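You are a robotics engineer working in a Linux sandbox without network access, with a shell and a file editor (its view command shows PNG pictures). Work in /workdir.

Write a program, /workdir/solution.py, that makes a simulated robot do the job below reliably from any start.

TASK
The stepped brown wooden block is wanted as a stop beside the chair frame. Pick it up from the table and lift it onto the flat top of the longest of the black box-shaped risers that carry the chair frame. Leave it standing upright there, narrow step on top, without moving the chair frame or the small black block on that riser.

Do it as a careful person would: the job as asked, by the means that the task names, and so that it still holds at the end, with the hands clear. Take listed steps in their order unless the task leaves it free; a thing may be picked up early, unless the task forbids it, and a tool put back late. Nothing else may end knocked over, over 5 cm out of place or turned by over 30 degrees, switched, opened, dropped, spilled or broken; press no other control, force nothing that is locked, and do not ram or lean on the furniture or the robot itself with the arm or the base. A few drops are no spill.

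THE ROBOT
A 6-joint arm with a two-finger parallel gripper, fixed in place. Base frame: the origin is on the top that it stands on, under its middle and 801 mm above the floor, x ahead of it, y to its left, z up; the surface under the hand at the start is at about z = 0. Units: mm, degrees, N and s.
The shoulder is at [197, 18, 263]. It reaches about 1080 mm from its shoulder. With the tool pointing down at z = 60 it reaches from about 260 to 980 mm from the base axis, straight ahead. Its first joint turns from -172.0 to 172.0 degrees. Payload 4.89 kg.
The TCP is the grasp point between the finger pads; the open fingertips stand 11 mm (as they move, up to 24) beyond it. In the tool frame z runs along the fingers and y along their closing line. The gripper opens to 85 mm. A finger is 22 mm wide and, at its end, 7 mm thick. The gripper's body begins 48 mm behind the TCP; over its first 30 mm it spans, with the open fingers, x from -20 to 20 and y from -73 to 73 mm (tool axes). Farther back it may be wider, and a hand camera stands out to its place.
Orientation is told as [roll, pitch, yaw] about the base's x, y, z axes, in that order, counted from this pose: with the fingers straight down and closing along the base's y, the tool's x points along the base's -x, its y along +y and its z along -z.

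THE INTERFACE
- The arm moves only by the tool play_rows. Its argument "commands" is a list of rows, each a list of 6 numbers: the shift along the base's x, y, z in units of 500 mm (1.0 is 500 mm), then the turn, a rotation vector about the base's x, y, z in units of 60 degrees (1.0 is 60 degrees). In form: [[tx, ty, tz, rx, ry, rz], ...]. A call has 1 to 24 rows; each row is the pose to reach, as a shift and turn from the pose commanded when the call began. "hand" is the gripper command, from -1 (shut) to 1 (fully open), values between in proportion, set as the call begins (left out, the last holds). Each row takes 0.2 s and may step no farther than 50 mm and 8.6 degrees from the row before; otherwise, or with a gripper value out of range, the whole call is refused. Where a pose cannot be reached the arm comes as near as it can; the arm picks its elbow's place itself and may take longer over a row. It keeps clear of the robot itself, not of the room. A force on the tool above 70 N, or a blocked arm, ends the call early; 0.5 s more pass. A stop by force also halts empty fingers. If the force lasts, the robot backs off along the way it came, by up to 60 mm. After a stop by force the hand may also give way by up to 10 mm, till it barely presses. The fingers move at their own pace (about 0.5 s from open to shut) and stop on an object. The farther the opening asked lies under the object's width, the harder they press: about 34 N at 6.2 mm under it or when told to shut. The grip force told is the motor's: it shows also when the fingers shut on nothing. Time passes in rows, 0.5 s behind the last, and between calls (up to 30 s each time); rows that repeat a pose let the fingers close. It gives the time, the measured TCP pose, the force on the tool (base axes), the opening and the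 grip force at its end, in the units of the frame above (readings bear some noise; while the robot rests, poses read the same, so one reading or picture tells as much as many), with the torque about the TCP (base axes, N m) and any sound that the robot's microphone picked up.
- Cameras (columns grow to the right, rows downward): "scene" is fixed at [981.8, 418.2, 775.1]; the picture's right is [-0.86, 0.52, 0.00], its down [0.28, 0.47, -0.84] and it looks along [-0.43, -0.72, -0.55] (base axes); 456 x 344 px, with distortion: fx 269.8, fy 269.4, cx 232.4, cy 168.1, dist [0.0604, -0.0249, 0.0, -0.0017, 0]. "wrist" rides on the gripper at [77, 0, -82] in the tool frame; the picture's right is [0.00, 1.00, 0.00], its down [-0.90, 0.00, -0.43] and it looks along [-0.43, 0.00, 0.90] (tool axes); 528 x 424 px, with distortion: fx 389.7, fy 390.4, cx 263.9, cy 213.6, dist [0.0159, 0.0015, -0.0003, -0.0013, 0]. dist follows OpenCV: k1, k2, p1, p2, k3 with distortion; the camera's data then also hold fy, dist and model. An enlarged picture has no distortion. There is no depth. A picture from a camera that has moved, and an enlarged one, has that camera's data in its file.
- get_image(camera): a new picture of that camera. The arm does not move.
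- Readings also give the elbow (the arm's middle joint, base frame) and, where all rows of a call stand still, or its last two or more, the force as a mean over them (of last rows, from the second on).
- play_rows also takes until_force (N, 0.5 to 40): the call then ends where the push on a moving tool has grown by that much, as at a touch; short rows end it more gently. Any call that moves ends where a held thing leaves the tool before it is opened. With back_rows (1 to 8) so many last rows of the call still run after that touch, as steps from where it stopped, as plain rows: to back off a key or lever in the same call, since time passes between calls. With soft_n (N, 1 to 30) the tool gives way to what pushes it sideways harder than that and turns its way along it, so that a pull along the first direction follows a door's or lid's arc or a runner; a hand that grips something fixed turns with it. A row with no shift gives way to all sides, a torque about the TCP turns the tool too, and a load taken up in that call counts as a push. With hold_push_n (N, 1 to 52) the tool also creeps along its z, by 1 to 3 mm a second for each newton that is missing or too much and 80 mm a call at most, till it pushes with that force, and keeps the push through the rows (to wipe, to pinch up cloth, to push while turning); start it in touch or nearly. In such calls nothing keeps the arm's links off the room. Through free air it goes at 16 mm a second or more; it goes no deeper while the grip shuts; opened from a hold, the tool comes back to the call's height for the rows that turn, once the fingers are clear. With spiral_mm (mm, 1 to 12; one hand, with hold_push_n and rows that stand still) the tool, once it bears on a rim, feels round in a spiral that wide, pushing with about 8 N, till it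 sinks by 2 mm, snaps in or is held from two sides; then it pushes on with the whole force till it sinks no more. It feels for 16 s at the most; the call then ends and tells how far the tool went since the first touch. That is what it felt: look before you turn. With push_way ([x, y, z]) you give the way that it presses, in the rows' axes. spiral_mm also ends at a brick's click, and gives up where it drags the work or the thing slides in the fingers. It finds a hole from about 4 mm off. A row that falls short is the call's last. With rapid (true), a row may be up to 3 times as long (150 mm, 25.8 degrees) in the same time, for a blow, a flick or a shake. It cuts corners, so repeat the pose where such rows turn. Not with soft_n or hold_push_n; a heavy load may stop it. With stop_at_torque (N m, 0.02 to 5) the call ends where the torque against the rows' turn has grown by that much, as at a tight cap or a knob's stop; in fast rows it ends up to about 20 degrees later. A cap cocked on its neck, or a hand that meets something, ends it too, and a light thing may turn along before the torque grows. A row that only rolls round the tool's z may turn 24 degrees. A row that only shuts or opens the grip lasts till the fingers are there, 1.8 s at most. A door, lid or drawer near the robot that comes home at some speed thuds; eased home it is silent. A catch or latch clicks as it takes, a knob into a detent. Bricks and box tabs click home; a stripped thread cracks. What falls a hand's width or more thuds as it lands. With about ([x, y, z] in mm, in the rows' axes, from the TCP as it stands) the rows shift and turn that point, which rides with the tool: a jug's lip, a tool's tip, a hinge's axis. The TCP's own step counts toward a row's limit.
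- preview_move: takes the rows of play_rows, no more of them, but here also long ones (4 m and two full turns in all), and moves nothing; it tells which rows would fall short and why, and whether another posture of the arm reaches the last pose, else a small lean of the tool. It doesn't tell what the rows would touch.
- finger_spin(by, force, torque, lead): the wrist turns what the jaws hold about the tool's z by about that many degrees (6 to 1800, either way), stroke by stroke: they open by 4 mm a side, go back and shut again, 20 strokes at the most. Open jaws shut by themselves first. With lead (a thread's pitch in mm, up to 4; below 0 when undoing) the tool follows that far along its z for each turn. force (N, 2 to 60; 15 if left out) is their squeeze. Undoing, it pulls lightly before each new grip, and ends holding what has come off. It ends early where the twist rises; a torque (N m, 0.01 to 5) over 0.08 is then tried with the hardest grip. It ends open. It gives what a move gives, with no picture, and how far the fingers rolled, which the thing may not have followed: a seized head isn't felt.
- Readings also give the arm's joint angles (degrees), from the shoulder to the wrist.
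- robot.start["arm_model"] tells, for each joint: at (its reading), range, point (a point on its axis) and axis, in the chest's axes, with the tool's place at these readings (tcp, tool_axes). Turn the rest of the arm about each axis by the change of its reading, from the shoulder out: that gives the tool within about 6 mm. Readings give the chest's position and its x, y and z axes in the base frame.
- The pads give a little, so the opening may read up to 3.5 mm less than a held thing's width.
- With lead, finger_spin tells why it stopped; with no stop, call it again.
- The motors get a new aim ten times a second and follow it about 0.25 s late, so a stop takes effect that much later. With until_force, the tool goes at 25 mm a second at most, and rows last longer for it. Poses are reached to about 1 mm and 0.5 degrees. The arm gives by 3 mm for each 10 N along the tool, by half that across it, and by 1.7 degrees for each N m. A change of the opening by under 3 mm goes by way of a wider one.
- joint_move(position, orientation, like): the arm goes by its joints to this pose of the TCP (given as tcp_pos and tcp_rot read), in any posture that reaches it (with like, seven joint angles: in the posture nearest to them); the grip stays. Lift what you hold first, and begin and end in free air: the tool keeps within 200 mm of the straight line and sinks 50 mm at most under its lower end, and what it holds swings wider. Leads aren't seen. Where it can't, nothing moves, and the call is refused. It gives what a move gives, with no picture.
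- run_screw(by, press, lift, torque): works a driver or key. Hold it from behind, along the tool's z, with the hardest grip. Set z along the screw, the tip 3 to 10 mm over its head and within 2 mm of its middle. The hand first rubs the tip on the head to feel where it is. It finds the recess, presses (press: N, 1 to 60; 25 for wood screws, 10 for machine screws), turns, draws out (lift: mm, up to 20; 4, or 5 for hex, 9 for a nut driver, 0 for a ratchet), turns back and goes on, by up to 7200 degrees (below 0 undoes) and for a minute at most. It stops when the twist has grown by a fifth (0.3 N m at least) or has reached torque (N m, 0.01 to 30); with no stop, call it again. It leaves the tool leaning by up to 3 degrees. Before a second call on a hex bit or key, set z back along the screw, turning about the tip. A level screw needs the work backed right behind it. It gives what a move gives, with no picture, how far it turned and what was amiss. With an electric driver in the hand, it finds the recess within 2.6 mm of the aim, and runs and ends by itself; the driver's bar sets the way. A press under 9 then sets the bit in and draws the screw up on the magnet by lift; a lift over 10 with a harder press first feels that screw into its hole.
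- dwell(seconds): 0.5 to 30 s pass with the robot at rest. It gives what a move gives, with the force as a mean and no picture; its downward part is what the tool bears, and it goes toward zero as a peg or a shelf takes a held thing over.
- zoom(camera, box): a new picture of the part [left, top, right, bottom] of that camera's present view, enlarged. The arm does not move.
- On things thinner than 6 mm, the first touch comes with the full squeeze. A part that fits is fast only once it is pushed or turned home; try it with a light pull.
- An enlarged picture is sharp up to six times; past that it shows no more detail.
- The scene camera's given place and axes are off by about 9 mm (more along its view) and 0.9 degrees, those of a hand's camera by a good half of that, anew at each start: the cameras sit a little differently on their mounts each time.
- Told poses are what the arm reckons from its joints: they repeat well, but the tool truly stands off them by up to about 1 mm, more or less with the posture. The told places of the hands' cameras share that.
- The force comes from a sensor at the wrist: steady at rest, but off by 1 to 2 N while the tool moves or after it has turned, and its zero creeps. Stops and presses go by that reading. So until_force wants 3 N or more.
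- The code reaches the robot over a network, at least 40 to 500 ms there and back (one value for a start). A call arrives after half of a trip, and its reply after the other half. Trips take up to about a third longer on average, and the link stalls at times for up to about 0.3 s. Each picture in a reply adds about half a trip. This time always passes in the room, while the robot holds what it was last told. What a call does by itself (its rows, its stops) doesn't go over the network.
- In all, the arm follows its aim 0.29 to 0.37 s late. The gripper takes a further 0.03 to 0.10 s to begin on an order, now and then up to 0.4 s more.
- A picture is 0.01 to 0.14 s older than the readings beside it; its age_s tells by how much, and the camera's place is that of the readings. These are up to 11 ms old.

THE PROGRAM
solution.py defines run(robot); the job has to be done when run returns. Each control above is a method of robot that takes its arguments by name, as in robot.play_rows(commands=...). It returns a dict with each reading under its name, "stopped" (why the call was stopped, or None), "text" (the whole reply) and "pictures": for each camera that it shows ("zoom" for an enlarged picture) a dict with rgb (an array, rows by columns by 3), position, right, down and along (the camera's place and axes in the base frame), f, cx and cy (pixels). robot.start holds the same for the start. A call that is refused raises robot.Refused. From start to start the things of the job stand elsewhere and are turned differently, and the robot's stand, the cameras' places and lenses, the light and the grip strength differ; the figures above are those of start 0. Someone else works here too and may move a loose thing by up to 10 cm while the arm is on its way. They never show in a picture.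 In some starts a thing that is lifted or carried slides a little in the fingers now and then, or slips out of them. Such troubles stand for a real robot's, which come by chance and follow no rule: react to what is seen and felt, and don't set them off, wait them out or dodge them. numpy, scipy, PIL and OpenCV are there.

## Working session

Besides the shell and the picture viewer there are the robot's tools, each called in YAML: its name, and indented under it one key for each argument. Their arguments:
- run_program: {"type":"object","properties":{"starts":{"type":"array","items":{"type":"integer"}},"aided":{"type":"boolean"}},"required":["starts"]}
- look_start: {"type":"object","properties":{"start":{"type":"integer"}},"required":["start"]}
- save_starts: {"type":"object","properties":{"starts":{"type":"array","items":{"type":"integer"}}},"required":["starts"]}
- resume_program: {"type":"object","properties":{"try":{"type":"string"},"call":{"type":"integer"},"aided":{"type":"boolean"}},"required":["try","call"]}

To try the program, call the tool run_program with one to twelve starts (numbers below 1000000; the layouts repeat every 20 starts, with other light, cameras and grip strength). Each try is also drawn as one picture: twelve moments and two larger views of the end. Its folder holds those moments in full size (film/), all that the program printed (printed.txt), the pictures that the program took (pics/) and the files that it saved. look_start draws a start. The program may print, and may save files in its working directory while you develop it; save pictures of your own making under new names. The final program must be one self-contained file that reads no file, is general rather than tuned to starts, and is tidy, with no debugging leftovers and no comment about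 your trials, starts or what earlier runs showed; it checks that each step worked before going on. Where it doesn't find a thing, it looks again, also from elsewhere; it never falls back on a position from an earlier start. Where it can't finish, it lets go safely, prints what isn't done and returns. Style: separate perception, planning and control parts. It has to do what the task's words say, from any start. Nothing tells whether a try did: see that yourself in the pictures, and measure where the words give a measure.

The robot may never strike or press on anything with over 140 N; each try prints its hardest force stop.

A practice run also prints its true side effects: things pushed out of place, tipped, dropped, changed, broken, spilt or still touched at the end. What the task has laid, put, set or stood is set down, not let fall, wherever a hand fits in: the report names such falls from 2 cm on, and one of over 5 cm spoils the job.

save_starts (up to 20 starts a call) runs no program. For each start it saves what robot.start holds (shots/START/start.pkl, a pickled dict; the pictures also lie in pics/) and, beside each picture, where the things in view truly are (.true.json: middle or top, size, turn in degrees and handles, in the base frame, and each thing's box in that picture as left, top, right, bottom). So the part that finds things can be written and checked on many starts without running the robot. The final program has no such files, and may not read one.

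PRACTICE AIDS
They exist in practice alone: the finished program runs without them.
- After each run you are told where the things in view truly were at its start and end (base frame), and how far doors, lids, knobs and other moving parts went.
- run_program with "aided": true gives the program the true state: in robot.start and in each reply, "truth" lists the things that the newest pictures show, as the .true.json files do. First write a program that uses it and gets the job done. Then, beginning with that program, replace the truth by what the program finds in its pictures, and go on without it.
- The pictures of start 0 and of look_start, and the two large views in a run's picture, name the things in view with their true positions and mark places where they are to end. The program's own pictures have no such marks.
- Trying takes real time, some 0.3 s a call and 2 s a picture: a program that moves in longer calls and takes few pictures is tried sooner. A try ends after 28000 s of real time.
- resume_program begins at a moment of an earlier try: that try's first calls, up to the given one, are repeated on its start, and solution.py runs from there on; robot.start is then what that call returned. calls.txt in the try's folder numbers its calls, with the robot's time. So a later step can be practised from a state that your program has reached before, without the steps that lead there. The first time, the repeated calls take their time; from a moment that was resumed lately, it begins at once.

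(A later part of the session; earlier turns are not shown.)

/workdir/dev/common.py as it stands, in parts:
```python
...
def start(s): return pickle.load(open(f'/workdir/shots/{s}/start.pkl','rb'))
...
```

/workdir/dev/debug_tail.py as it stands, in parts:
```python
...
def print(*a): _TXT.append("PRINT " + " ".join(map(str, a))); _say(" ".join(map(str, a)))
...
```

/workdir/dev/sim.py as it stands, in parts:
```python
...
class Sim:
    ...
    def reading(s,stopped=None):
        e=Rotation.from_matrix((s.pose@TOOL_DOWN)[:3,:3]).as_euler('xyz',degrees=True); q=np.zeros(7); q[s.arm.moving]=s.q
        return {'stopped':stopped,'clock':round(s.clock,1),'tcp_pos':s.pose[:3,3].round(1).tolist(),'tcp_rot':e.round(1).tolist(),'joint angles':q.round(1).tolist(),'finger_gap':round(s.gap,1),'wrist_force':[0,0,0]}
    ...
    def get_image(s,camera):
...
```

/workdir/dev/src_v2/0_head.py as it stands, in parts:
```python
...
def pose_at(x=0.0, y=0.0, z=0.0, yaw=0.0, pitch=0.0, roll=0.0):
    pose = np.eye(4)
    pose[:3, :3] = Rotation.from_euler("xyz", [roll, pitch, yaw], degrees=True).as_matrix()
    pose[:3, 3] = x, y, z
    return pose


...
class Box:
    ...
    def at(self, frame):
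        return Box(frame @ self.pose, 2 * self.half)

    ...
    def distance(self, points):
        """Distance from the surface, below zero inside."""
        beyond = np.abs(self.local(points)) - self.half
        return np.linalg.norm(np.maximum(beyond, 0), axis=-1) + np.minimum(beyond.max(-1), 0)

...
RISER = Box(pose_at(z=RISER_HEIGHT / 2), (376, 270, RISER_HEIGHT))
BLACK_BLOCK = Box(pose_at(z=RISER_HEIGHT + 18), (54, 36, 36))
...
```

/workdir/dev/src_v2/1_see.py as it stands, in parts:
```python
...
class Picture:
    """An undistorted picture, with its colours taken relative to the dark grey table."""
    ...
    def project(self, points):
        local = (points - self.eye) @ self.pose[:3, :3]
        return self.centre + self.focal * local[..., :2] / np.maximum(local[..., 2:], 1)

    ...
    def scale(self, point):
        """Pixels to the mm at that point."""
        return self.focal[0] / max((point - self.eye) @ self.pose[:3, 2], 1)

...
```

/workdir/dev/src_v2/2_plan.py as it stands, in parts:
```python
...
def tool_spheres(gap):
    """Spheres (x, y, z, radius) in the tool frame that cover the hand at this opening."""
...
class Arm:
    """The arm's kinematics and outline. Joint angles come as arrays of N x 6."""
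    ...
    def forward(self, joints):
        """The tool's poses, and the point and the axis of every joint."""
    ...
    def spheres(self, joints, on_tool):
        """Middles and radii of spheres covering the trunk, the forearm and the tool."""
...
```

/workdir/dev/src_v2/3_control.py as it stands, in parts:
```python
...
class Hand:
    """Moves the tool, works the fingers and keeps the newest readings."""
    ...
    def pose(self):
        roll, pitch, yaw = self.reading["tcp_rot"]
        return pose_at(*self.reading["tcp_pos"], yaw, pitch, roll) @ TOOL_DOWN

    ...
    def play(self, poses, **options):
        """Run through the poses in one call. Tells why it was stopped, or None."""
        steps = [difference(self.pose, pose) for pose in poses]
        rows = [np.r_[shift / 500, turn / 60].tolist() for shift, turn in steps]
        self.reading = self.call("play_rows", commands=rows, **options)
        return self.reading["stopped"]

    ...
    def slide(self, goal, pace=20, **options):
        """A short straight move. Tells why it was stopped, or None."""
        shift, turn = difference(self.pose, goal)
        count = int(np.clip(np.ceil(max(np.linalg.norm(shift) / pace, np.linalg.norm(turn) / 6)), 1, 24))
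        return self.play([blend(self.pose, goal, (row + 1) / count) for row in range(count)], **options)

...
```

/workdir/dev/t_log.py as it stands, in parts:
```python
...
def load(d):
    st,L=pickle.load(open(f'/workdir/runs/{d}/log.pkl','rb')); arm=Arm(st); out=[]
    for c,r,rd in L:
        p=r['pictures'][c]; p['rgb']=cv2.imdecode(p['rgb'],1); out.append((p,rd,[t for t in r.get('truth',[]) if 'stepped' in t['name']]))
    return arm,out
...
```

run_program:
  starts: [240132,518253,763374,302495,884516,129637,655758,471879,936901,208022,597145,743268]

```text
start 240132: the program ran to its end; ended at 86 s after 35 calls; force stops 0; side effects: none; picture: runs/031_start240132/film.png
truly, at the start (base frame, mm): stepped wooden block middle [488.0, 18.0, 37.0], turned 96.0 degrees; long riser top top [346.0, -559.0, 159.0], turned 135.0 degrees; chair frame middle [374.0, -681.0, 366.0], turned 146.0 degrees; long stop block middle [368.0, -540.0, 178.0], turned 149.0 degrees; long riser block middle [286.0, -585.0, 80.0], turned 135.0 degrees
truly, at the end (base frame, mm): stepped wooden block middle [282.0, -498.0, 197.0], turned 5.0 degrees; long riser top top [346.0, -559.0, 159.0], turned 135.0 degrees; chair frame middle [374.0, -681.0, 366.0], turned 146.0 degrees; long stop block middle [368.0, -540.0, 178.0], turned 149.0 degrees; long riser block middle [286.0, -585.0, 80.0], turned 135.0 degrees
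The block rests upright; it is to go upright to [281.0, -498.0, 197.0].
Done: the block stands upright on the long riser, beside the chair frame.

start 518253: the program ran to its end; ended at 86 s after 35 calls; force stops 0; side effects: none; picture: runs/031_start518253/film.png
truly, at the start (base frame, mm): stepped wooden block middle [491.0, 88.0, 37.0], turned -44.0 degrees; long riser top top [382.0, -523.0, 159.0], turned 135.0 degrees; chair frame middle [409.0, -646.0, 366.0], turned 146.0 degrees; long stop block middle [403.0, -505.0, 178.0], turned 149.0 degrees; long riser block middle [321.0, -550.0, 80.0], turned 135.0 degrees
truly, at the end (base frame, mm): stepped wooden block middle [315.0, -458.0, 197.0], turned -165.0 degrees; long riser top top [382.0, -523.0, 159.0], turned 135.0 degrees; chair frame middle [409.0, -646.0, 366.0], turned 146.0 degrees; long stop block middle [403.0, -505.0, 178.0], turned 149.0 degrees; long riser block middle [321.0, -550.0, 80.0], turned 135.0 degrees
The block rests upright; it is to go upright to [314.0, -458.0, 197.0].
Done: the block stands upright on the long riser, beside the chair frame.

start 763374: the program ran to its end; ended at 988 s after 387 calls; force stops 0; side effects: mdf stop tipped; picture: runs/031_start763374/film.png
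truly, at the start (base frame, mm): stepped wooden block middle [501.0, 153.0, 37.0], turned -93.0 degrees; long riser top top [417.0, -488.0, 159.0], turned 135.0 degrees; chair frame middle [444.0, -611.0, 366.0], turned 146.0 degrees; long stop block middle [438.0, -470.0, 178.0], turned 149.0 degrees
truly, at the end (base frame, mm): stepped wooden block middle [580.0, -219.0, 50.0], turned -171.0 degrees; chair frame middle [445.0, -611.0, 366.0], turned 146.0 degrees; long stop block middle [439.0, -470.0, 178.0], turned 149.0 degrees; long riser block middle [357.0, -515.0, 80.0], turned 135.0 degrees; taped riser block middle [820.0, -399.0, 80.0], turned 135.0 degrees
he block rests on its back; it is to go on the other end to [580.0, -220.0, 50.0].
Setback: the block did not come between the fingers.
The block rests on its back; it is to go on the other end to [580.0, -220.0, 50.0].
Setback: the block did not come between the fingers.
The block rests on its back; it is to go on the other end to [580.0, -220.0, 50.0].
Setback: the block did not come between the fingers.
The block rests on its back; it is to go on the other end to [580.0, -220.0, 50.0].
Setback: the block did not come between the fingers.
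The block rests on its back; it is to go on the other end to [580.0, -220.0, 50.0].
Setback: the block did not come between the fingers.
The block rests on its back; it is to go on the other end to [580.0, -220.0, 50.0].
Setback: the block did not come between the fingers.
The block rests on its back; it is to go on the other end to [580.0, -220.0, 50.0].
Setback: the block did not come between the fingers.
The block rests on its back; it is to go on the other end to [580.0, -220.0, 50.0].
Setback: the block did not come between the fingers.
The block rests on its back; it is to go on the other end to [580.0, -220.0, 50.0].
Setback: the block did not come between the fingers.
The block rests on its back; it is to go on the other end to [580.0, -220.0, 50.0].
Setback: the block did not come between the fingers.
The block rests on its back; it is to go on the other end to [580.0, -220.0, 50.0].
Setback: the block did not come between the fingers.
The block rests on its back; it is to go on the other end to [580.0, -220.0, 50.0].
Setback: the block did not come between the fingers.
The block rests on its back; it is to go on the other end to [580.0, -220.0, 50.0].
Setback: the block did not come between the fingers.
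The block rests on its back; it is to go on the other end to [580.0, -220.0, 50.0].
Setback: the block did not come between the fingers.
The block rests on its back; it is to go on the other end to [580.0, -220.0, 50.0].
Setback: the block did not come between the fingers.
The block rests on its back; it is to go on the other end to [580.0, -220.0, 50.0].
Setback: the block did not come between the fingers.
The block rests on its back; it is to go on the other end to [580.0, -220.0, 50.0].
Setback: the block did not come between the fingers.
The block rests on its back; it is to go on one end to [580.0, -220.0, 50.0].
Not done: the block is not stood on the long riser, because it did not work in many attempts.

start 302495: the program ran to its end; ended at 80 s after 34 calls; force stops 0; side effects: none; picture: runs/031_start302495/film.png
truly, at the start (base frame, mm): stepped wooden block middle [547.0, 9.0, 37.0], turned -34.0 degrees; long riser top top [417.0, -488.0, 159.0], turned 135.0 degrees; chair frame middle [444.0, -611.0, 366.0], turned 146.0 degrees; long stop block middle [438.0, -470.0, 178.0], turned 149.0 degrees; long riser block middle [356.0, -515.0, 80.0], turned 135.0 degrees
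truly, at the end (base frame, mm): stepped wooden block middle [347.0, -430.0, 197.0], turned -45.0 degrees; long riser top top [417.0, -488.0, 159.0], turned 135.0 degrees; chair frame middle [444.0, -611.0, 366.0], turned 146.0 degrees; long stop block middle [438.0, -470.0, 178.0], turned 149.0 degrees; long riser block middle [356.0, -515.0, 80.0], turned 135.0 degrees
The block rests upright; it is to go upright to [347.0, -431.0, 197.0].
Done: the block stands upright on the long riser, beside the chair frame.

start 884516: the program ran to its end; ended at 247 s after 117 calls; force stops 0; side effects: none; picture: runs/031_start884516/film.png
truly, at the start (base frame, mm): stepped wooden block middle [368.0, -208.0, 37.0], turned -164.0 degrees; long riser top top [-40.0, 300.0, 159.0], turned 0.0 degrees; chair frame middle [-146.0, 367.0, 366.0], turned 11.0 degrees; long stop block middle [-42.0, 272.0, 178.0], turned 14.0 degrees; long spacer block middle [500.0, -150.0, 25.0], turned 0.0 degrees
truly, at the end (base frame, mm): stepped wooden block middle [50.0, 315.0, 197.0], turned -178.0 degrees; long riser top top [-40.0, 300.0, 159.0], turned 0.0 degrees; chair frame middle [-146.0, 367.0, 366.0], turned 11.0 degrees; long stop block middle [-42.0, 272.0, 178.0], turned 14.0 degrees; long riser block middle [-16.0, 362.0, 80.0], turned 0.0 degrees
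The block rests upright; it is to go upright to [50.0, 297.0, 197.0].
Setback: the block slipped from its grip.
The block rests on its front; it is to go on one end to [350.0, 290.0, 50.0].
The block rests on one end; it is to go upright to [360.0, 290.0, 37.0].
The block rests upright; it is to go upright to [50.0, 315.0, 197.0].
Setback: the block is not seen in its grip.
The block rests upright; it is to go upright to [50.0, 315.0, 197.0].
Done: the block stands upright on the long riser, beside the chair frame.

start 129637: the program ran to its end; ended at 147 s after 58 calls; force stops 0; side effects: none; picture: runs/031_start129637/film.png
truly, at the start (base frame, mm): stepped wooden block middle [402.0, -154.0, 37.0], turned 37.0 degrees; long riser top top [-40.0, 300.0, 159.0], turned 0.0 degrees; chair frame middle [-146.0, 367.0, 366.0], turned 11.0 degrees; long stop block middle [-42.0, 272.0, 178.0], turned 14.0 degrees
truly, at the end (base frame, mm): stepped wooden block middle [52.0, 314.0, 197.0], turned -2.0 degrees; long riser top top [-40.0, 300.0, 159.0], turned 0.0 degrees; chair frame middle [-146.0, 367.0, 366.0], turned 11.0 degrees; long stop block middle [-42.0, 272.0, 178.0], turned 14.0 degrees; long riser block middle [-16.0, 362.0, 80.0], turned 0.0 degrees
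The block rests upright; it is to go upright to [49.0, 314.0, 197.0].
Setback: stopped in row 9: the held thing left the tool; the commanded pose is now the measured one.
The block rests upright; it is to go upright to [49.0, 314.0, 197.0].
Done: the block stands upright on the long riser, beside the chair frame.

start 655758: the program ran to its end; ended at 80 s after 34 calls; force stops 0; side effects: none; picture: runs/031_start655758/film.png
truly, at the start (base frame, mm): stepped wooden block middle [563.0, 51.0, 37.0], turned -177.0 degrees; chair frame middle [409.0, -646.0, 366.0], turned 146.0 degrees; long stop block middle [403.0, -505.0, 178.0], turned 149.0 degrees
truly, at the end (base frame, mm): stepped wooden block middle [313.0, -457.0, 197.0], turned 15.0 degrees; long riser top top [382.0, -523.0, 159.0], turned 135.0 degrees; chair frame middle [409.0, -646.0, 366.0], turned 146.0 degrees; long stop block middle [403.0, -505.0, 178.0], turned 149.0 degrees; long riser block middle [321.0, -550.0, 80.0], turned 135.0 degrees
The block rests upright; it is to go upright to [313.0, -457.0, 197.0].
Done: the block stands upright on the long riser, beside the chair frame.

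start 471879: the program ran to its end; ended at 79 s after 34 calls; force stops 0; side effects: none; picture: runs/031_start471879/film.png
truly, at the start (base frame, mm): stepped wooden block middle [465.0, 6.0, 37.0], turned -63.0 degrees; long riser top top [311.0, -523.0, 159.0], turned 135.0 degrees; chair frame middle [338.0, -646.0, 366.0], turned 146.0 degrees; long stop block middle [332.0, -505.0, 178.0], turned 149.0 degrees
truly, at the end (base frame, mm): stepped wooden block middle [240.0, -459.0, 197.0], turned -164.0 degrees; long riser top top [311.0, -523.0, 159.0], turned 135.0 degrees; chair frame middle [338.0, -646.0, 366.0], turned 146.0 degrees; long stop block middle [332.0, -505.0, 178.0], turned 149.0 degrees; long riser block middle [250.0, -550.0, 80.0], turned 135.0 degrees
The block rests upright; it is to go upright to [240.0, -457.0, 197.0].
Done: the block stands upright on the long riser, beside the chair frame.

start 936901: the program ran to its end; ended at 134 s after 49 calls; force stops 0; side effects: none; picture: runs/031_start936901/film.png
truly, at the start (base frame, mm): stepped wooden block middle [367.0, -181.0, 37.0], turned -117.0 degrees; long riser top top [-40.0, 300.0, 159.0], turned 0.0 degrees; chair frame middle [-146.0, 367.0, 366.0], turned 11.0 degrees; long stop block middle [-42.0, 272.0, 178.0], turned 14.0 degrees
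truly, at the end (base frame, mm): stepped wooden block middle [49.0, 315.0, 197.0], turned -3.0 degrees; long riser top top [-40.0, 300.0, 159.0], turned 0.0 degrees; chair frame middle [-146.0, 367.0, 366.0], turned 11.0 degrees; long stop block middle [-42.0, 272.0, 178.0], turned 14.0 degrees; long riser block middle [-16.0, 362.0, 80.0], turned 0.0 degrees
The block rests upright; it is to go upright to [49.0, 315.0, 197.0].
Done: the block stands upright on the long riser, beside the chair frame.

start 208022: the program ran to its end; ended at 114 s after 41 calls; force stops 0; side effects: none; picture: runs/031_start208022/film.png
truly, at the start (base frame, mm): stepped wooden block middle [406.0, -178.0, 37.0], turned 149.0 degrees; long riser top top [-40.0, 300.0, 159.0], turned 0.0 degrees; chair frame middle [-146.0, 367.0, 366.0], turned 11.0 degrees; long stop block middle [-42.0, 272.0, 178.0], turned 14.0 degrees
truly, at the end (base frame, mm): stepped wooden block middle [50.0, 314.0, 197.0], turned -178.0 degrees; long riser top top [-40.0, 300.0, 159.0], turned 0.0 degrees; chair frame middle [-146.0, 367.0, 366.0], turned 11.0 degrees; long stop block middle [-42.0, 272.0, 178.0], turned 14.0 degrees; long riser block middle [-16.0, 362.0, 80.0], turned 0.0 degrees
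The block rests upright; it is to go upright to [49.0, 314.0, 197.0].
Done: the block stands upright on the long riser, beside the chair frame.

start 597145: the program ran to its end; ended at 131 s after 56 calls; force stops 0; side effects: none; picture: runs/031_start597145/film.png
truly, at the start (base frame, mm): stepped wooden block middle [306.0, -228.0, 37.0], turned 56.0 degrees; long riser top top [-40.0, 300.0, 159.0], turned 0.0 degrees; chair frame middle [-146.0, 367.0, 366.0], turned 11.0 degrees; long stop block middle [-42.0, 272.0, 178.0], turned 14.0 degrees; long spacer block middle [500.0, -150.0, 25.0], turned 0.0 degrees
truly, at the end (base frame, mm): stepped wooden block middle [50.0, 314.0, 197.0], turned -3.0 degrees; long riser top top [-40.0, 300.0, 159.0], turned 0.0 degrees; chair frame middle [-146.0, 367.0, 366.0], turned 11.0 degrees; long stop block middle [-42.0, 272.0, 178.0], turned 14.0 degrees; long riser block middle [-16.0, 362.0, 80.0], turned 0.0 degrees
The block rests upright; it is to go upright to [50.0, 313.0, 197.0].
Setback: the block has slid in the fingers and needs a new grip.
The block rests upright; it is to go upright to [50.0, 313.0, 197.0].
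Done: the block stands upright on the long riser, beside the chair frame.

start 743268: the program ran to its end; ended at 104 s after 38 calls; force stops 0; side effects: none; picture: runs/031_start743268/film.png
truly, at the start (base frame, mm): stepped wooden block middle [354.0, -209.0, 37.0], turned 59.0 degrees; long riser top top [-40.0, 300.0, 159.0], turned 0.0 degrees; chair frame middle [-146.0, 367.0, 366.0], turned 11.0 degrees; long stop block middle [-42.0, 272.0, 178.0], turned 14.0 degrees; long spacer block middle [500.0, -150.0, 25.0], turned 0.0 degrees
truly, at the end (base frame, mm): stepped wooden block middle [50.0, 314.0, 197.0], turned -178.0 degrees; long riser top top [-40.0, 300.0, 159.0], turned 0.0 degrees; chair frame middle [-146.0, 367.0, 366.0], turned 11.0 degrees; long stop block middle [-42.0, 272.0, 178.0], turned 14.0 degrees; long riser block middle [-16.0, 362.0, 80.0], turned 0.0 degrees
The block rests upright; it is to go upright to [49.0, 315.0, 197.0].
Done: the block stands upright on the long riser, beside the chair frame.
```

```bash
cd /workdir/runs/031_start763374; uniq -c printed.txt | head -30; ls pics | head -80; ls pics | wc -l; head -90 calls.txt | tr '\n' ';'
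```

```text
      1 The block rests upright; it is to go upright to [349.0, -423.0, 197.0].
      1 Setback: stopped in row 7: the held thing left the tool; the commanded pose is now the measured one.
      1 The block rests on its back; it is to go on one end to [490.0, -200.0, 50.0].
      1 Setback: the block is no longer where it was seen.
      1 The block rests on its back; it is to go on the other end to [580.0, -220.0, 50.0].
      1 Setback: the block did not come between the fingers.
      1 The block rests on its back; it is to go on the other end to [580.0, -220.0, 50.0].
      1 Setback: the block did not come between the fingers.
      1 The block rests on its back; it is to go on the other end to [580.0, -220.0, 50.0].
      1 Setback: the block did not come between the fingers.
      1 The block rests on its back; it is to go on the other end to [580.0, -220.0, 50.0].
      1 Setback: the block did not come between the fingers.
      1 The block rests on its back; it is to go on the other end to [580.0, -220.0, 50.0].
      1 Setback: the block did not come between the fingers.
      1 The block rests on its back; it is to go on the other end to [580.0, -220.0, 50.0].
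      1 Setback: the block did not come between the fingers.
      1 The block rests on its back; it is to go on the other end to [580.0, -220.0, 50.0].
      1 Setback: the block did not come between the fingers.
      1 The block rests on its back; it is to go on the other end to [580.0, -220.0, 50.0].
      1 Setback: the block did not come between the fingers.
      1 The block rests on its back; it is to go on the other end to [580.0, -220.0, 50.0].
      1 Setback: the block did not come between the fingers.
      1 The block rests on its back; it is to go on the other end to [580.0, -220.0, 50.0].
      1 Setback: the block did not come between the fingers.
      1 The block rests on its back; it is to go on the other end to [580.0, -220.0, 50.0].
      1 Setback: the block did not come between the fingers.
      1 The block rests on its back; it is to go on the other end to [580.0, -220.0, 50.0].
      1 Setback: the block did not come between the fingers.
      1 The block rests on its back; it is to go on the other end to [580.0, -220.0, 50.0].
      1 Setback: the block did not come between the fingers.
000_scene.json
000_scene.png
000_wrist.json
000_wrist.png
001_scene.json
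001_scene.png
004_wrist.json
004_wrist.png
007_wrist.json
007_wrist.png
008_scene.json
008_scene.png
011_wrist.json
011_wrist.png
013_wrist.json
013_wrist.png
016_wrist.json
016_wrist.png
020_wrist.json
020_wrist.png
022_wrist.json
022_wrist.png
026_wrist.json
026_wrist.png
029_wrist.json
029_wrist.png
038_wrist.json
038_wrist.png
040_wrist.json
040_wrist.png
044_wrist.json
044_wrist.png
046_wrist.json
046_wrist.png
049_wrist.json
049_wrist.png
053_wrist.json
053_wrist.png
059_wrist.json
059_wrist.png
061_wrist.json
061_wrist.png
065_wrist.json
065_wrist.png
070_wrist.json
070_wrist.png
073_wrist.json
073_wrist.png
076_wrist.json
076_wrist.png
081_wrist.json
081_wrist.png
084_wrist.json
084_wrist.png
087_wrist.json
087_wrist.png
092_wrist.json
092_wrist.png
095_wrist.json
095_wrist.png
098_wrist.json
098_wrist.png
103_wrist.json
103_wrist.png
106_wrist.json
106_wrist.png
109_wrist.json
109_wrist.png
114_wrist.json
114_wrist.png
116_wrist.json
116_wrist.png
120_wrist.json
120_wrist.png
124_wrist.json
124_wrist.png
127_wrist.json
127_wrist.png
130_wrist.json
130_wrist.png
268
1 0.1 s get_image;2 13.4 s play_rows;3 13.5 s get_image;4 18.7 s play_rows;5 18.8 s get_image;6 24.2 s get_image;7 29.8 s play_rows;8 29.8 s get_image;9 34.6 s play_rows;10 34.7 s get_image;11 44.6 s play_rows;12 44.7 s get_image;13 48.4 s play_rows;14 49.8 s play_rows;15 49.9 s get_image;16 54.1 s play_rows;17 54.2 s get_image;18 56.4 s play_rows;19 57.5 s play_rows;20 57.6 s get_image;21 61.6 s play_rows;22 61.7 s get_image;23 64.4 s play_rows;24 65.6 s play_rows;25 67.3 s play_rows;26 69.0 s play_rows;27 71.3 s play_rows;28 72.7 s play_rows;29 72.8 s get_image;30 77.3 s play_rows;31 77.4 s get_image;32 83.5 s play_rows;33 84.7 s play_rows;34 84.8 s get_image;35 87.6 s play_rows;36 87.6 s get_image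;37 92.2 s play_rows;38 92.2 s get_image;39 99.3 s play_rows;40 100.5 s play_rows;41 100.6 s get_image;42 105.6 s play_rows;43 107.0 s play_rows;44 111.5 s play_rows;45 111.5 s get_image;46 116.1 s play_rows;47 116.2 s get_image;48 122.4 s play_rows;49 123.6 s play_rows;50 123.7 s get_image;51 128.7 s play_rows;52 130.1 s play_rows;53 134.7 s play_rows;54 134.8 s get_image;55 139.8 s play_rows;56 139.8 s get_image;57 145.6 s play_rows;58 146.9 s play_rows;59 147.0 s get_image;60 151.9 s play_rows;61 153.7 s play_rows;62 158.3 s play_rows;63 158.4 s get_image;64 163.4 s play_rows;65 163.4 s get_image;66 170.0 s play_rows;67 171.3 s play_rows;68 171.4 s get_image;69 176.3 s play_rows;70 177.7 s play_rows;71 182.2 s play_rows;72 182.3 s get_image;73 187.3 s play_rows;74 187.3 s get_image;75 193.7 s play_rows;76 195.0 s play_rows;77 195.1 s get_image;78 200.1 s play_rows;79 201.7 s play_rows;80 206.2 s play_rows;81 206.3 s get_image;82 211.2 s play_rows;83 211.3 s get_image;84 216.8 s play_rows;85 218.1 s play_rows;86 218.1 s get_image;87 223.1 s play_rows;88 224.6 s play_rows;89 229.1 s play_rows;90 229.1 s get_image;
```

View /workdir/runs/031_start763374/film.png

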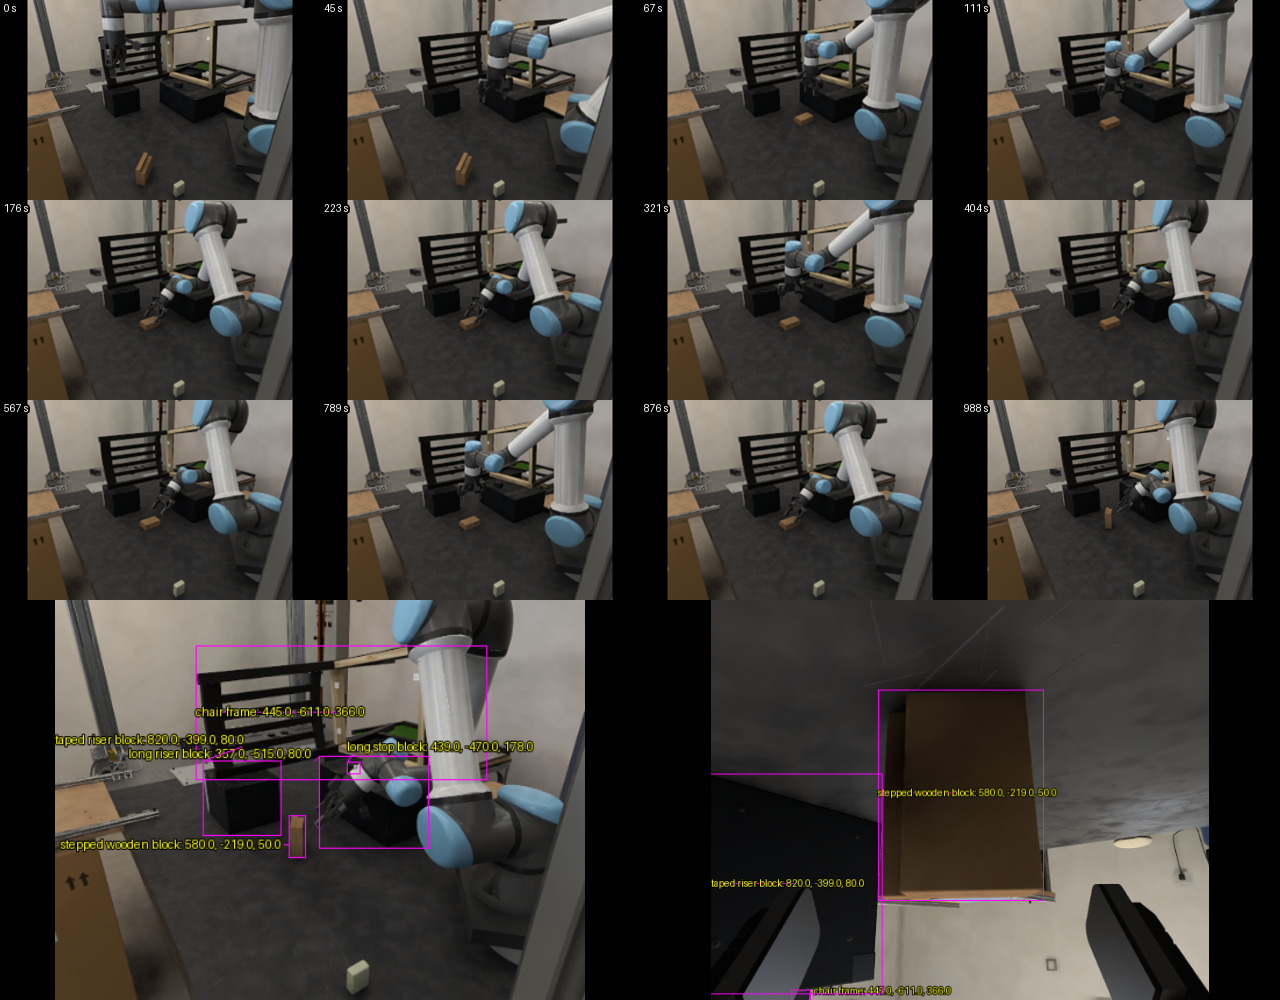

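```bash
cd /workdir; cp solution.py dev/solution_v2_clean.py; cat > solution.py <<'E'
def run(robot):
    print(robot.start["text"])
    print(robot.start.get("truth"))
    r = robot.get_image(camera="wrist")
    print(r.get("truth"))
    r = robot.zoom(camera="scene", box=[170,140,290,240])
    r = robot.dwell(seconds=1)
    print(r["text"])
E
```

```text
(no output)
```

resume_program:
  try: "031_start763374"
  call: 42
  aided: true

```text
start 763374: the program ran to its end; ended at 107 s after 3 calls; force stops 0; side effects: mdf stop tipped; picture: runs/032_start763374/film.png
truly, at the start (base frame, mm): stepped wooden block middle [501.0, 153.0, 37.0], turned -93.0 degrees; long riser top top [417.0, -488.0, 159.0], turned 135.0 degrees; chair frame middle [444.0, -611.0, 366.0], turned 146.0 degrees; long stop block middle [438.0, -470.0, 178.0], turned 149.0 degrees
truly, at the end (base frame, mm): stepped wooden block middle [575.0, -221.0, 18.0], turned -133.0 degrees; chair frame middle [444.0, -611.0, 366.0], turned 146.0 degrees; taped riser block middle [820.0, -399.0, 80.0], turned 135.0 degrees; long riser block middle [356.0, -515.0, 80.0], turned 135.0 degrees
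0]
joints allow a turn about the tool's z of: [100.0, -240.0]
the forearm leant on something, up to 76 N
chest position: [-0.2, -0.0, 262.9]
chest axes: [[1.0, 0.0, 0.0], [0.0, 1.0, 0.0], [0.0, 0.0, 1.0]]
hardest press of base, trunk or arm so far: 75 N
stops so far: 1
stopped in row 5: the arm was blocked (forearm on something outside); the commanded pose is now the measured one
[{'name': 'stepped wooden block', 'centre': [575.0, -221.0, 18.0], 'size': [100.0, 36.0, 74.0], 'yaw': -133.0, 'tilt': 90, 'foot_top_z': [0.0, 36.0]}, {'name': 'long riser top', 'top': [417.0, -488.0, 159.0], 'size': [280.0, 110.0], 'yaw': 135.0}, {'name': 'chair frame', 'centre': [444.0, -611.0, 366.0], 'size': [511.0, 943.0, 412.0], 'yaw': 146.0, 'tilt': 0, 'foot_top_z': [160.0, 572.0]}, {'name': 'long stop block', 'centre': [438.0, -470.0, 178.0], 'size': [54.0, 36.0, 36.0], 'yaw': 149.0, 'tilt': 0, 'foot_top_z': [160.0, 196.0]}, {'name': 'taped riser block', 'centre': [820.0, -399.0, 80.0], 'size': [200.0, 185.0, 160.0], 'yaw': 135.0, 'tilt': 0, 'foot_top_z': [0.0, 160.0]}, {'name': 'long riser block', 'centre': [356.0, -515.0, 80.0], 'size': [376.0, 270.0, 160.0], 'yaw': 135.0, 'tilt': 0, 'foot_top_z': [0.0, 160.0]}]
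[{'name': 'stepped wooden block', 'centre': [575.0, -221.0, 18.0], 'size': [100.0, 36.0, 74.0], 'yaw': -133.0, 'tilt': 90, 'foot_top_z': [0.0, 36.0]}, {'name': 'long riser top', 'top': [417.0, -488.0, 159.0], 'size': [280.0, 110.0], 'yaw': 135.0}, {'name': 'chair frame', 'centre': [444.0, -611.0, 366.0], 'size': [511.0, 943.0, 412.0], 'yaw': 146.0, 'tilt': 0, 'foot_top_z': [160.0, 572.0]}, {'name': 'long stop block', 'centre': [438.0, -470.0, 178.0], 'size': [54.0, 36.0, 36.0], 'yaw': 149.0, 'tilt': 0, 'foot_top_z': [160.0, 196.0]}, {'name': 'taped riser block', 'centre': [820.0, -399.0, 80.0], 'size': [200.0, 185.0, 160.0], 'yaw': 135.0, 'tilt': 0, 'foot_top_z': [0.0, 160.0]}, {'name': 'long riser block', 'centre': [356.0, -515.0, 80.0], 'size': [376.0, 270.0, 160.0], 'yaw': 135.0, 'tilt': 0, 'foot_top_z': [0.0, 160.0]}]
clock: 107.4
tcp_pos: [569.5, -232.6, 45.5]
tcp_rot: [0.6, 44.9, -131.9]
wrist_force: [0.0, 0.1, -0.2]
mean force: [0.12, 0.13, -0.2]
torque: [0.01, 0.0, -0.03]
finger_gap: 85.1
grasp_force: 0.1
joint angles: [-56.9, 37.7, 0.0, 118.6, 142.7, 46.8, 69.9]
elbow: [208.2, -214.0, 599.0]
chest position: [-0.2, -0.0, 262.9]
chest axes: [[1.0, 0.0, 0.0], [0.0, 1.0, 0.0], [0.0, 0.0, 1.0]]
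hardest press of base, trunk or arm so far: 75 N
stops so far: 1
```

```bash
cd /workdir; cp dev/solution_v2_clean.py solution.py; cat runs/032_start763374/printed.txt | head -20; ls runs/032_start763374/pics; python - <<'E'
import pickle,numpy as np
import solution as S
np.set_printoptions(precision=1,suppress=True,linewidth=170)
st=pickle.load(open('shots/14/start.pkl','rb'))
arm=S.Arm(st)
print(arm.points, arm.axes, arm.zero)
j=np.array([-56.9, 37.7, 118.6, 142.7, 46.8, 69.9])
print(arm.forward(j)[0][0], arm.forward(j)[1][0], arm.forward(j)[2][0].round(2))
riser=S.RISER.at(S.pose_at(356.5,-515,0,135)); bb=S.BLACK_BLOCK.at(S.pose_at(438.5,-470,0,149))
ch=S.pose_at(444.5,-611,0,146)
for name,(m,r) in zip('trunk fore tool'.split(),arm.spheres(j,S.tool_spheres(85))):
    print(name)
    for p,rr in zip(m[0],r):
        print('  ',p,rr,'riser %.0f'%(riser.distance(p)-rr),'black %.0f'%(bb.distance(p)-rr),'hull %.0f'%min(b.at(ch).distance(p)-rr for b in S.CHAIR_HULL))
E
```

```text
clock: 105.6
tcp_pos: [569.5, -232.6, 45.6]
tcp_rot: [0.7, 44.9, -132.0]
wrist_force: [0.0, -0.1, -0.5]
torque: [0.05, -0.03, -0.02]
finger_gap: 85.1
grasp_force: 0.1
joint angles: [-56.9, 37.7, 0.0, 118.6, 142.8, 46.8, 69.9]
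elbow: [208.2, -214.0, 599.0]
joints allow a turn about the tool's z of: [100.0, -240.0]
the forearm leant on something, up to 76 N
chest position: [-0.2, -0.0, 262.9]
chest axes: [[1.0, 0.0, 0.0], [0.0, 1.0, 0.0], [0.0, 0.0, 1.0]]
hardest press of base, trunk or arm so far: 75 N
stops so far: 1
stopped in row 5: the arm was blocked (forearm on something outside); the commanded pose is now the measured one
[{'name': 'stepped wooden block', 'centre': [575.0, -221.0, 18.0], 'size': [100.0, 36.0, 74.0], 'yaw': -133.0, 'tilt': 90, 'foot_top_z': [0.0, 36.0]}, {'name': 'long riser top', 'top': [417.0, -488.0, 159.0], 'size': [280.0, 110.0], 'yaw': 135.0}, {'name': 'chair frame', 'centre': [444.0, -611.0, 366.0], 'size': [511.0, 943.0, 412.0], 'yaw': 146.0, 'tilt': 0, 'foot_top_z': [160.0, 572.0]}, {'name': 'long stop block', 'centre': [438.0, -470.0, 178.0], 'size': [54.0, 36.0, 36.0], 'yaw': 149.0, 'tilt': 0, 'foot_top_z': [160.0, 196.0]}, {'name': 'taped riser block', 'centre': [820.0, -399.0, 80.0], 'size': [200.0, 185.0, 160.0], 'yaw': 135.0, 'tilt': 0, 'foot_top_z': [0.0, 160.0]}, {'name': 'long riser block', 'centre': [356.0, -515.0, 80.0], 'size': [376.0, 270.0, 160.0], 'yaw': 135.0, 'tilt': 0, 'foot_top_z': [0.0, 160.0]}]
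[{'name': 'stepped wooden block', 'centre': [575.0, -221.0, 18.0], 'size': [100.0, 36.0, 74.0], 'yaw': -133.0, 'tilt': 90, 'foot_top_z': [0.0, 36.0]}, {'name': 'long riser top', 'top': [417.0, -488.0, 159.0], 'size': [280.0, 110.0], 'yaw': 135.0}, {'name': 'chair frame', 'centre': [444.0, -611.0, 366.0], 'size': [511.0, 943.0, 412.0], 'yaw': 146.0, 'tilt': 0, 'foot_top_z': [160.0, 572.0]}, {'name': 'long stop block', 'centre': [438.0, -470.0, 178.0], 'size': [54.0, 36.0, 36.0], 'yaw': 149.0, 'tilt': 0, 'foot_top_z': [160.0, 196.0]}, {'name': 'taped riser block', 'centre': [820.0, -399.0, 80.0], 'size': [200.0, 185.0, 160.0], 'yaw': 135.0, 'tilt': 0, 'foot_top_z': [0.0, 160.0]}, {'name': 'long riser block', 'centre': [356.0, -515.0, 80.0], 'size': [376.0, 270.0, 160.0], 'yaw': 135.0, 'tilt': 0, 'foot_top_z': [0.0, 160.0]}]
clock: 107.4
tcp_pos: [569.5, -232.6, 45.5]
058_wrist.json
058_wrist.png
059_zoom.json
059_zoom.png
[[  60.    -0.1  263.1]
 [ 197.4   12.5  263.1]
 [  61.8   57.4  684.3]
 [  96.9 -326.5  613. ]
 [ 223.4 -314.9  613. ]
 [ 232.5 -414.5  513. ]] [[ 0.   0.   1. ]
 [ 1.   0.1  0. ]
 [ 1.   0.1  0. ]
 [-1.  -0.1  0. ]
 [-0.1  1.   0. ]
 [-0.   0.  -1. ]] [-84.8  -7.7 108.2 100.5  90.  -84.8]
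[[   0.5    0.7    0.5  569.5]
 [   0.5   -0.7    0.5 -232.8]
 [   0.7    0.    -0.7   45.5]
 [   0.     0.     0.     1. ]] [[  60.    -0.1  263.1]
 [ 175.6   75.3  263.1]
 [ 207.8 -214.   599.4]
 [ 293.8 -346.   240.4]
 [ 400.2 -276.6  240.4]
 [ 501.3 -306.3  146. ]] [[ 0.   0.   1. ]
 [ 0.8  0.6  0. ]
 [ 0.8  0.6  0. ]
 [-0.8 -0.6 -0. ]
 [-0.5  0.8  0.2]
 [ 0.5  0.5 -0.7]]
trunk
   [ 60.   -0.1 163.1] 64 riser 322 black 508 hull 439
   [ 60.   -0.1 220.6] 64 riser 327 black 508 hull 439
   [ 60.   -0.1 278.1] 64 riser 340 black 514 hull 439
   [101.9  27.2 263.1] 64 riser 331 black 508 hull 454
   [147.1  56.7 263.1] 64 riser 334 black 509 hull 474
   [192.3  86.2 263.1] 64 riser 343 black 516 hull 499
   [175.6  75.3 263.1] 50 riser 353 black 527 hull 503
   [193.3  48.1 305.1] 50 riser 336 black 502 hull 475
   [211.1  20.8 347.2] 50 riser 326 black 481 hull 447
   [228.8  -6.4 389.2] 50 riser 323 black 464 hull 420
   [246.6 -33.6 431.2] 50 riser 328 black 453 hull 393
   [264.3 -60.8 473.3] 50 riser 340 black 447 hull 367
   [282.1 -88.  515.3] 50 riser 359 black 447 hull 343
   [ 299.8 -115.3  557.4] 50 riser 383 black 452 hull 319
   [ 317.6 -142.5  599.4] 50 riser 412 black 463 hull 298
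fore
   [ 217.9 -207.5  599.4] 62 riser 396 black 448 hull 208
   [ 245.7 -189.3  599.4] 62 riser 394 black 446 hull 227
   [ 273.6 -171.1  599.4] 62 riser 395 black 446 hull 248
   [ 301.4 -153.   599.4] 62 riser 398 black 449 hull 272
   [ 329.3 -134.8  599.4] 62 riser 403 black 453 hull 296
   [ 207.8 -214.   599.4] 44 riser 414 black 467 hull 220
   [ 218.6 -230.5  554.5] 44 riser 366 black 420 hull 202
   [ 229.3 -247.   509.6] 44 riser 317 black 373 hull 185
   [ 240.1 -263.5  464.8] 44 riser 269 black 327 hull 169
   [ 250.8 -280.   419.9] 44 riser 221 black 282 hull 154
   [ 261.6 -296.5  375. ] 44 riser 174 black 238 hull 140
   [ 272.3 -313.   330.1] 44 riser 127 black 196 hull 126
   [ 283.1 -329.5  285.3] 44 riser 81 black 157 hull 114
   [ 293.8 -346.   240.4] 44 riser 36 black 123 hull 104
   [ 281.3 -354.2  240.4] 44 riser 36 black 129 hull 91
   [ 320.9 -328.3  240.4] 44 riser 36 black 115 hull 133
   [ 360.6 -302.5  240.4] 44 riser 38 black 115 hull 177
   [ 400.2 -276.6  240.4] 44 riser 59 black 128 hull 220
   [ 390.7 -261.9  244.6] 44 riser 65 black 144 hull 227
   [ 411.4 -293.7  235.5] 44 riser 53 black 109 hull 213
   [ 432.1 -325.5  226.3] 44 riser 41 black 75 hull 198
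tool
   [ 446.2 -365.8  227.6] 44.0 riser 32 black 40 hull 172
   [ 466.3 -344.   197.8] 44.0 riser 30 black 61 hull 202
   [ 485.5 -323.3  169.5] 44.0 riser 48 black 88 hull 229
   [ 504.7 -302.6  141.1] 44.0 riser 76 black 117 hull 235
   [ 521.5 -284.5  116.3] 44.0 riser 101 black 145 hull 238
   [ 563.7 -237.7  172.1] 28.0 riser 180 black 218 hull 250
   [ 498.3 -310.4   74.7] 32.0 riser 78 black 140 hull 259
   [ 535.9 -269.    95.1] 22.0 riser 144 black 193 hull 263
   [ 504.3 -230.6   87.6] 24.0 riser 147 black 212 hull 311
   [ 513.4 -210.2   66.3] 17.0 riser 174 black 247 hull 330
   [ 529.8 -204.2   50.8] 12.0 riser 195 black 269 hull 332
   [ 535.1 -200.    44.1] 11.0 riser 203 black 278 hull 334
   [ 577.1 -297.    88.4] 24.0 riser 151 black 190 hull 216
   [ 596.8 -286.4   67.2] 17.0 riser 180 black 223 hull 223
   [ 601.5 -269.6   51.5] 12.0 riser 200 black 249 hull 241
   [ 605.2 -264.1   44.9] 11.0 riser 207 black 259 hull 246
```

View /workdir/runs/032_start763374/film.png

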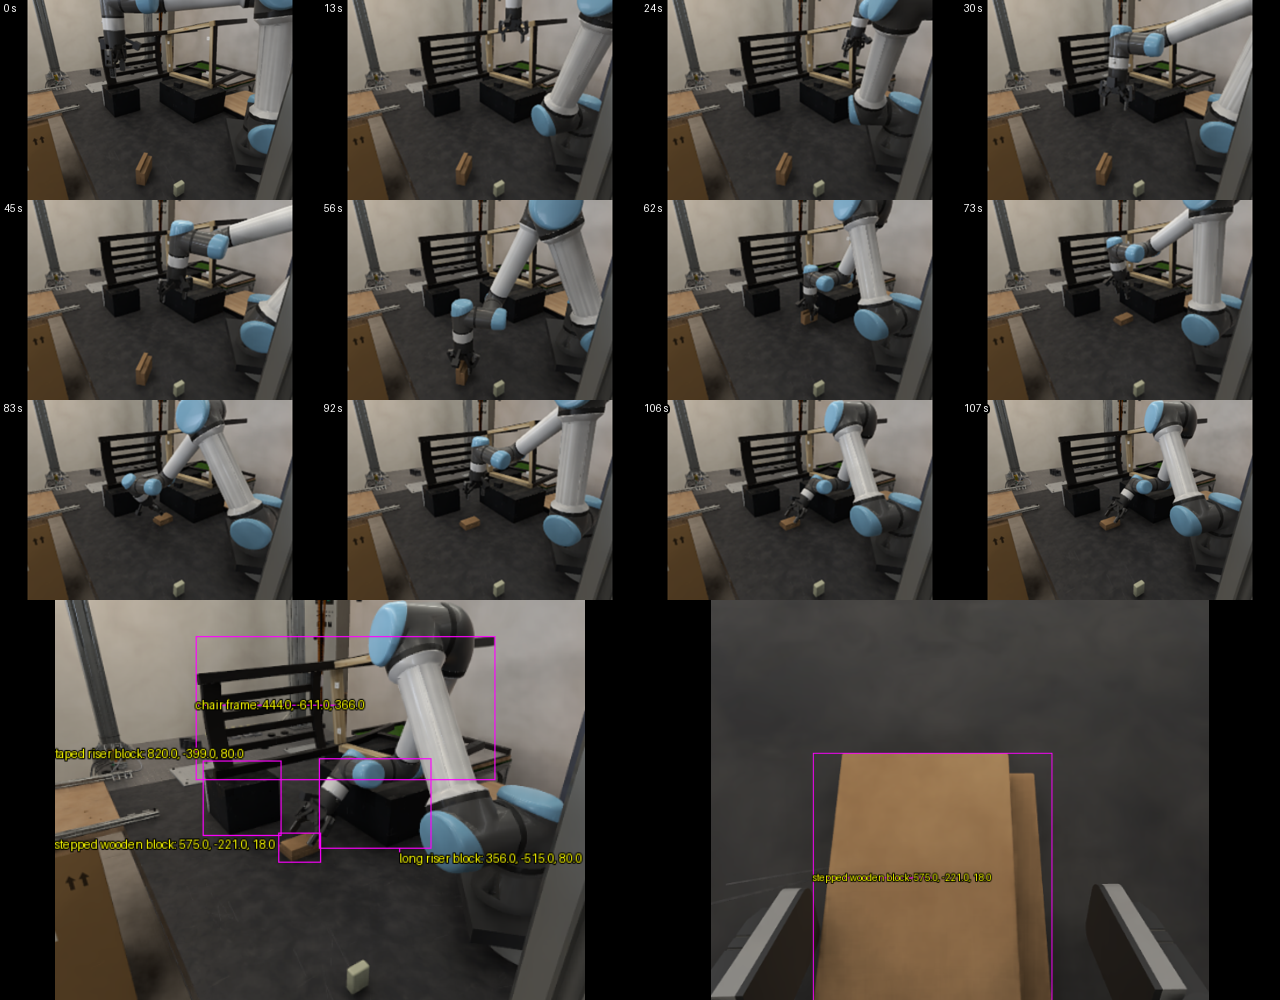

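```bash
cd /workdir; cp dev/solution_v2_clean.py solution.py; cat >> solution.py <<'E'

def run(robot):
    np.set_printoptions(precision=1, suppress=True, linewidth=170)
    import pickle
    r0 = robot.dwell(seconds=0.5)
    class A: moving=[0,1,3,4,5,6]
    hand = Hand(robot, A); hand.reading = r0
    p0 = hand.pose
    print("start", p0[:3,3], "goal", (p0 @ pose_at(z=85))[:3,3])
    hand.slide(p0 @ pose_at(z=36))
    for d in np.arange(38, 86, 2):
        goal = p0 @ pose_at(z=d)
        s = hand.play([goal, goal])
        note = [l for l in hand.reading["text"].split("\n") if "leant" in l or "touch" in l or "hardest" in l]
        print(d, hand.pose[:3,3], hand.pose[:3,3]-goal[:3,3], hand.joints, note, s)
        if note or s:
            break
    robot.get_image(camera="scene")
    robot.zoom(camera="scene", box=[210,100,340,210])
E
```

```text
(no output)
```

resume_program:
  try: "031_start763374"
  call: 41

```text
start 763374: the program ran to its end; ended at 124 s after 23 calls; force stops 0; side effects: mdf stop tipped; riser long is still touched; picture: runs/033_start763374/film.png
truly, at the start (base frame, mm): stepped wooden block middle [501.0, 153.0, 37.0], turned -93.0 degrees; long riser top top [417.0, -488.0, 159.0], turned 135.0 degrees; chair frame middle [444.0, -611.0, 366.0], turned 146.0 degrees; long stop block middle [438.0, -470.0, 178.0], turned 149.0 degrees
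truly, at the end (base frame, mm): stepped wooden block middle [575.0, -221.0, 18.0], turned -133.0 degrees; chair frame middle [444.0, -611.0, 366.0], turned 146.0 degrees; taped riser block middle [820.0, -399.0, 80.0], turned 135.0 degrees; long riser block middle [356.0, -515.0, 80.0], turned 135.0 degrees
start [ 531.6 -268.5   83.6] goal [ 571.9 -223.8   23.6]
38 [ 549.  -248.9   57. ] [-0.6 -0.4  0.2] [-59.8  35.4 118.6 136.9  47.6  65.8] [] None
40 [ 551.  -247.4   54.8] [ 0.4  0.  -0.6] [-59.5  35.7 118.5 137.4  47.5  66.1] [] None
42 [ 551.5 -246.3   53.9] [-0.   0.1 -0.1] [-59.4  35.9 118.6 137.8  47.5  66.3] [] None
44 [ 552.5 -245.2   52.8] [0.  0.1 0.3] [-59.2  36.  118.6 138.1  47.5  66.5] [] None
46 [ 553.1 -243.9   50.9] [-0.3  0.4 -0.2] [-59.1  36.3 118.7 138.5  47.4  66.7] [] None
48 [ 554.1 -243.9   49.8] [-0.3 -0.7  0.1] [-59.   36.5 118.6 138.7  47.4  66.8] [] None
50 [ 556.1 -242.3   48.8] [ 0.8 -0.1  0.5] [-58.7  36.7 118.5 139.1  47.3  67.1] [] None
52 [ 555.8 -240.5   46.7] [-0.5  0.6 -0.2] [-58.6  37.  118.8 139.7  47.3  67.2] [] None
54 [ 557.4 -240.1   45.5] [ 0.2 -0.   0. ] [-58.5  37.2 118.6 139.9  47.2  67.5] [] None
56 [ 558.4 -239.    44.3] [0.2 0.  0.2] [-58.3  37.4 118.7 140.3  47.2  67.7] [] None
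58 [ 559.2 -237.9   42. ] [ 0.1  0.1 -0.7] [-58.2  37.7 118.7 140.7  47.2  67.9] [] None
60 [ 560.1 -237.6   41.2] [ 0.1 -0.7 -0. ] [-58.1  37.9 118.6 140.9  47.1  68. ] [] None
62 [ 561.1 -235.5   40.4] [0.1 0.4 0.6] [-57.9  38.  118.8 141.4  47.1  68.2] [] None
64 [ 561.5 -235.4   38.3] [-0.4 -0.6 -0.1] [-57.8  38.3 118.6 141.7  47.1  68.4] [] None
66 [ 562.6 -233.5   37.1] [-0.3  0.3  0.1] [-57.6  38.5 118.8 142.1  47.   68.6] [] None
68 [ 564.4 -231.9   35. ] [ 0.6  0.8 -0.6] [-57.3  38.8 119.2 144.1  47.   69.7] [] None
70 [ 564.4 -232.1   34.9] [-0.4 -0.4  0.7] [-57.5  39.  118.8 142.8  46.5  68.6] [] None
72 [ 565.9 -230.2   32.7] [ 0.2  0.4 -0.1] [-57.1  39.2 118.6 143.2  46.9  69.3] [] None
74 [ 566.8 -231.    32.5] [ 0.1 -1.4  1.1] [-57.   39.4 118.5 143.5  46.8  69.4] ['the forearm leant on something, up to 24 N'] None
```

```bash
cd /workdir; cp dev/solution_v2_clean.py solution.py; ls runs/033_start763374/pics; python - <<'E'
import pickle,numpy as np,json,glob,cv2
import solution as S
np.set_printoptions(precision=1,suppress=True,linewidth=170)
st=pickle.load(open('shots/14/start.pkl','rb'))
arm=S.Arm(st)
j=np.array([-57.,39.4,118.5,143.5,46.8,69.4])
f=glob.glob('runs/033_start763374/pics/*zoom.png')[0]
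d=json.load(open(f[:-3]+'json')); print(d)
im=cv2.imread(f); d['rgb']=im[...,::-1]
P=S.Picture(d,(np.zeros((1,3)),np.ones(1)))
riser=S.RISER.at(S.pose_at(356.5,-515,0,135))
im=np.uint8(255*(im/255.)**0.6); o=im.copy()
for name,(m,r) in list(zip('trunk fore tool'.split(),arm.spheres(j,S.tool_spheres(85))))[1:]:
    for p,rr in zip(m[0],r):
        if riser.distance(p)-rr<70: print(name,p,rr,'riser %.0f'%(riser.distance(p)-rr))
        cv2.circle(o,np.int32(P.project(p)).tolist(),int(rr*P.scale(p)),(0,255,0),1)
cv2.imwrite('pics/m.png',np.hstack([im,o])); print(im.shape)
E
```

```text
055_wrist.json
055_wrist.png
080_scene.json
080_scene.png
081_zoom.json
081_zoom.png
{'position': [319.1, 721.7, 625.2], 'right': [-0.9847, -0.1741, 0.0], 'down': [-0.0722, 0.4082, -0.91], 'along': [0.1584, -0.8961, -0.4146], 'f': 1042.9, 'cx': 94.2, 'cy': 214.4, 'age_s': 0.08}
fore [ 283.1 -330.7  273.7] 44 riser 70
fore [ 293.1 -346.2  228.3] 44 riser 24
fore [ 280.5 -354.4  228.3] 44 riser 24
fore [ 320.2 -328.6  228.3] 44 riser 24
fore [ 359.9 -302.8  228.3] 44 riser 26
fore [ 399.6 -277.   228.3] 44 riser 49
fore [ 390.1 -262.4  232.8] 44 riser 55
fore [ 410.7 -294.1  223.1] 44 riser 43
fore [ 431.3 -325.7  213.4] 44 riser 30
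tool [ 445.3 -366.1  214.1] 44.0 riser 19
tool [ 465.3 -344.   184.4] 44.0 riser 23
tool [ 484.3 -323.   156.2] 44.0 riser 47
(347, 456, 3)
```

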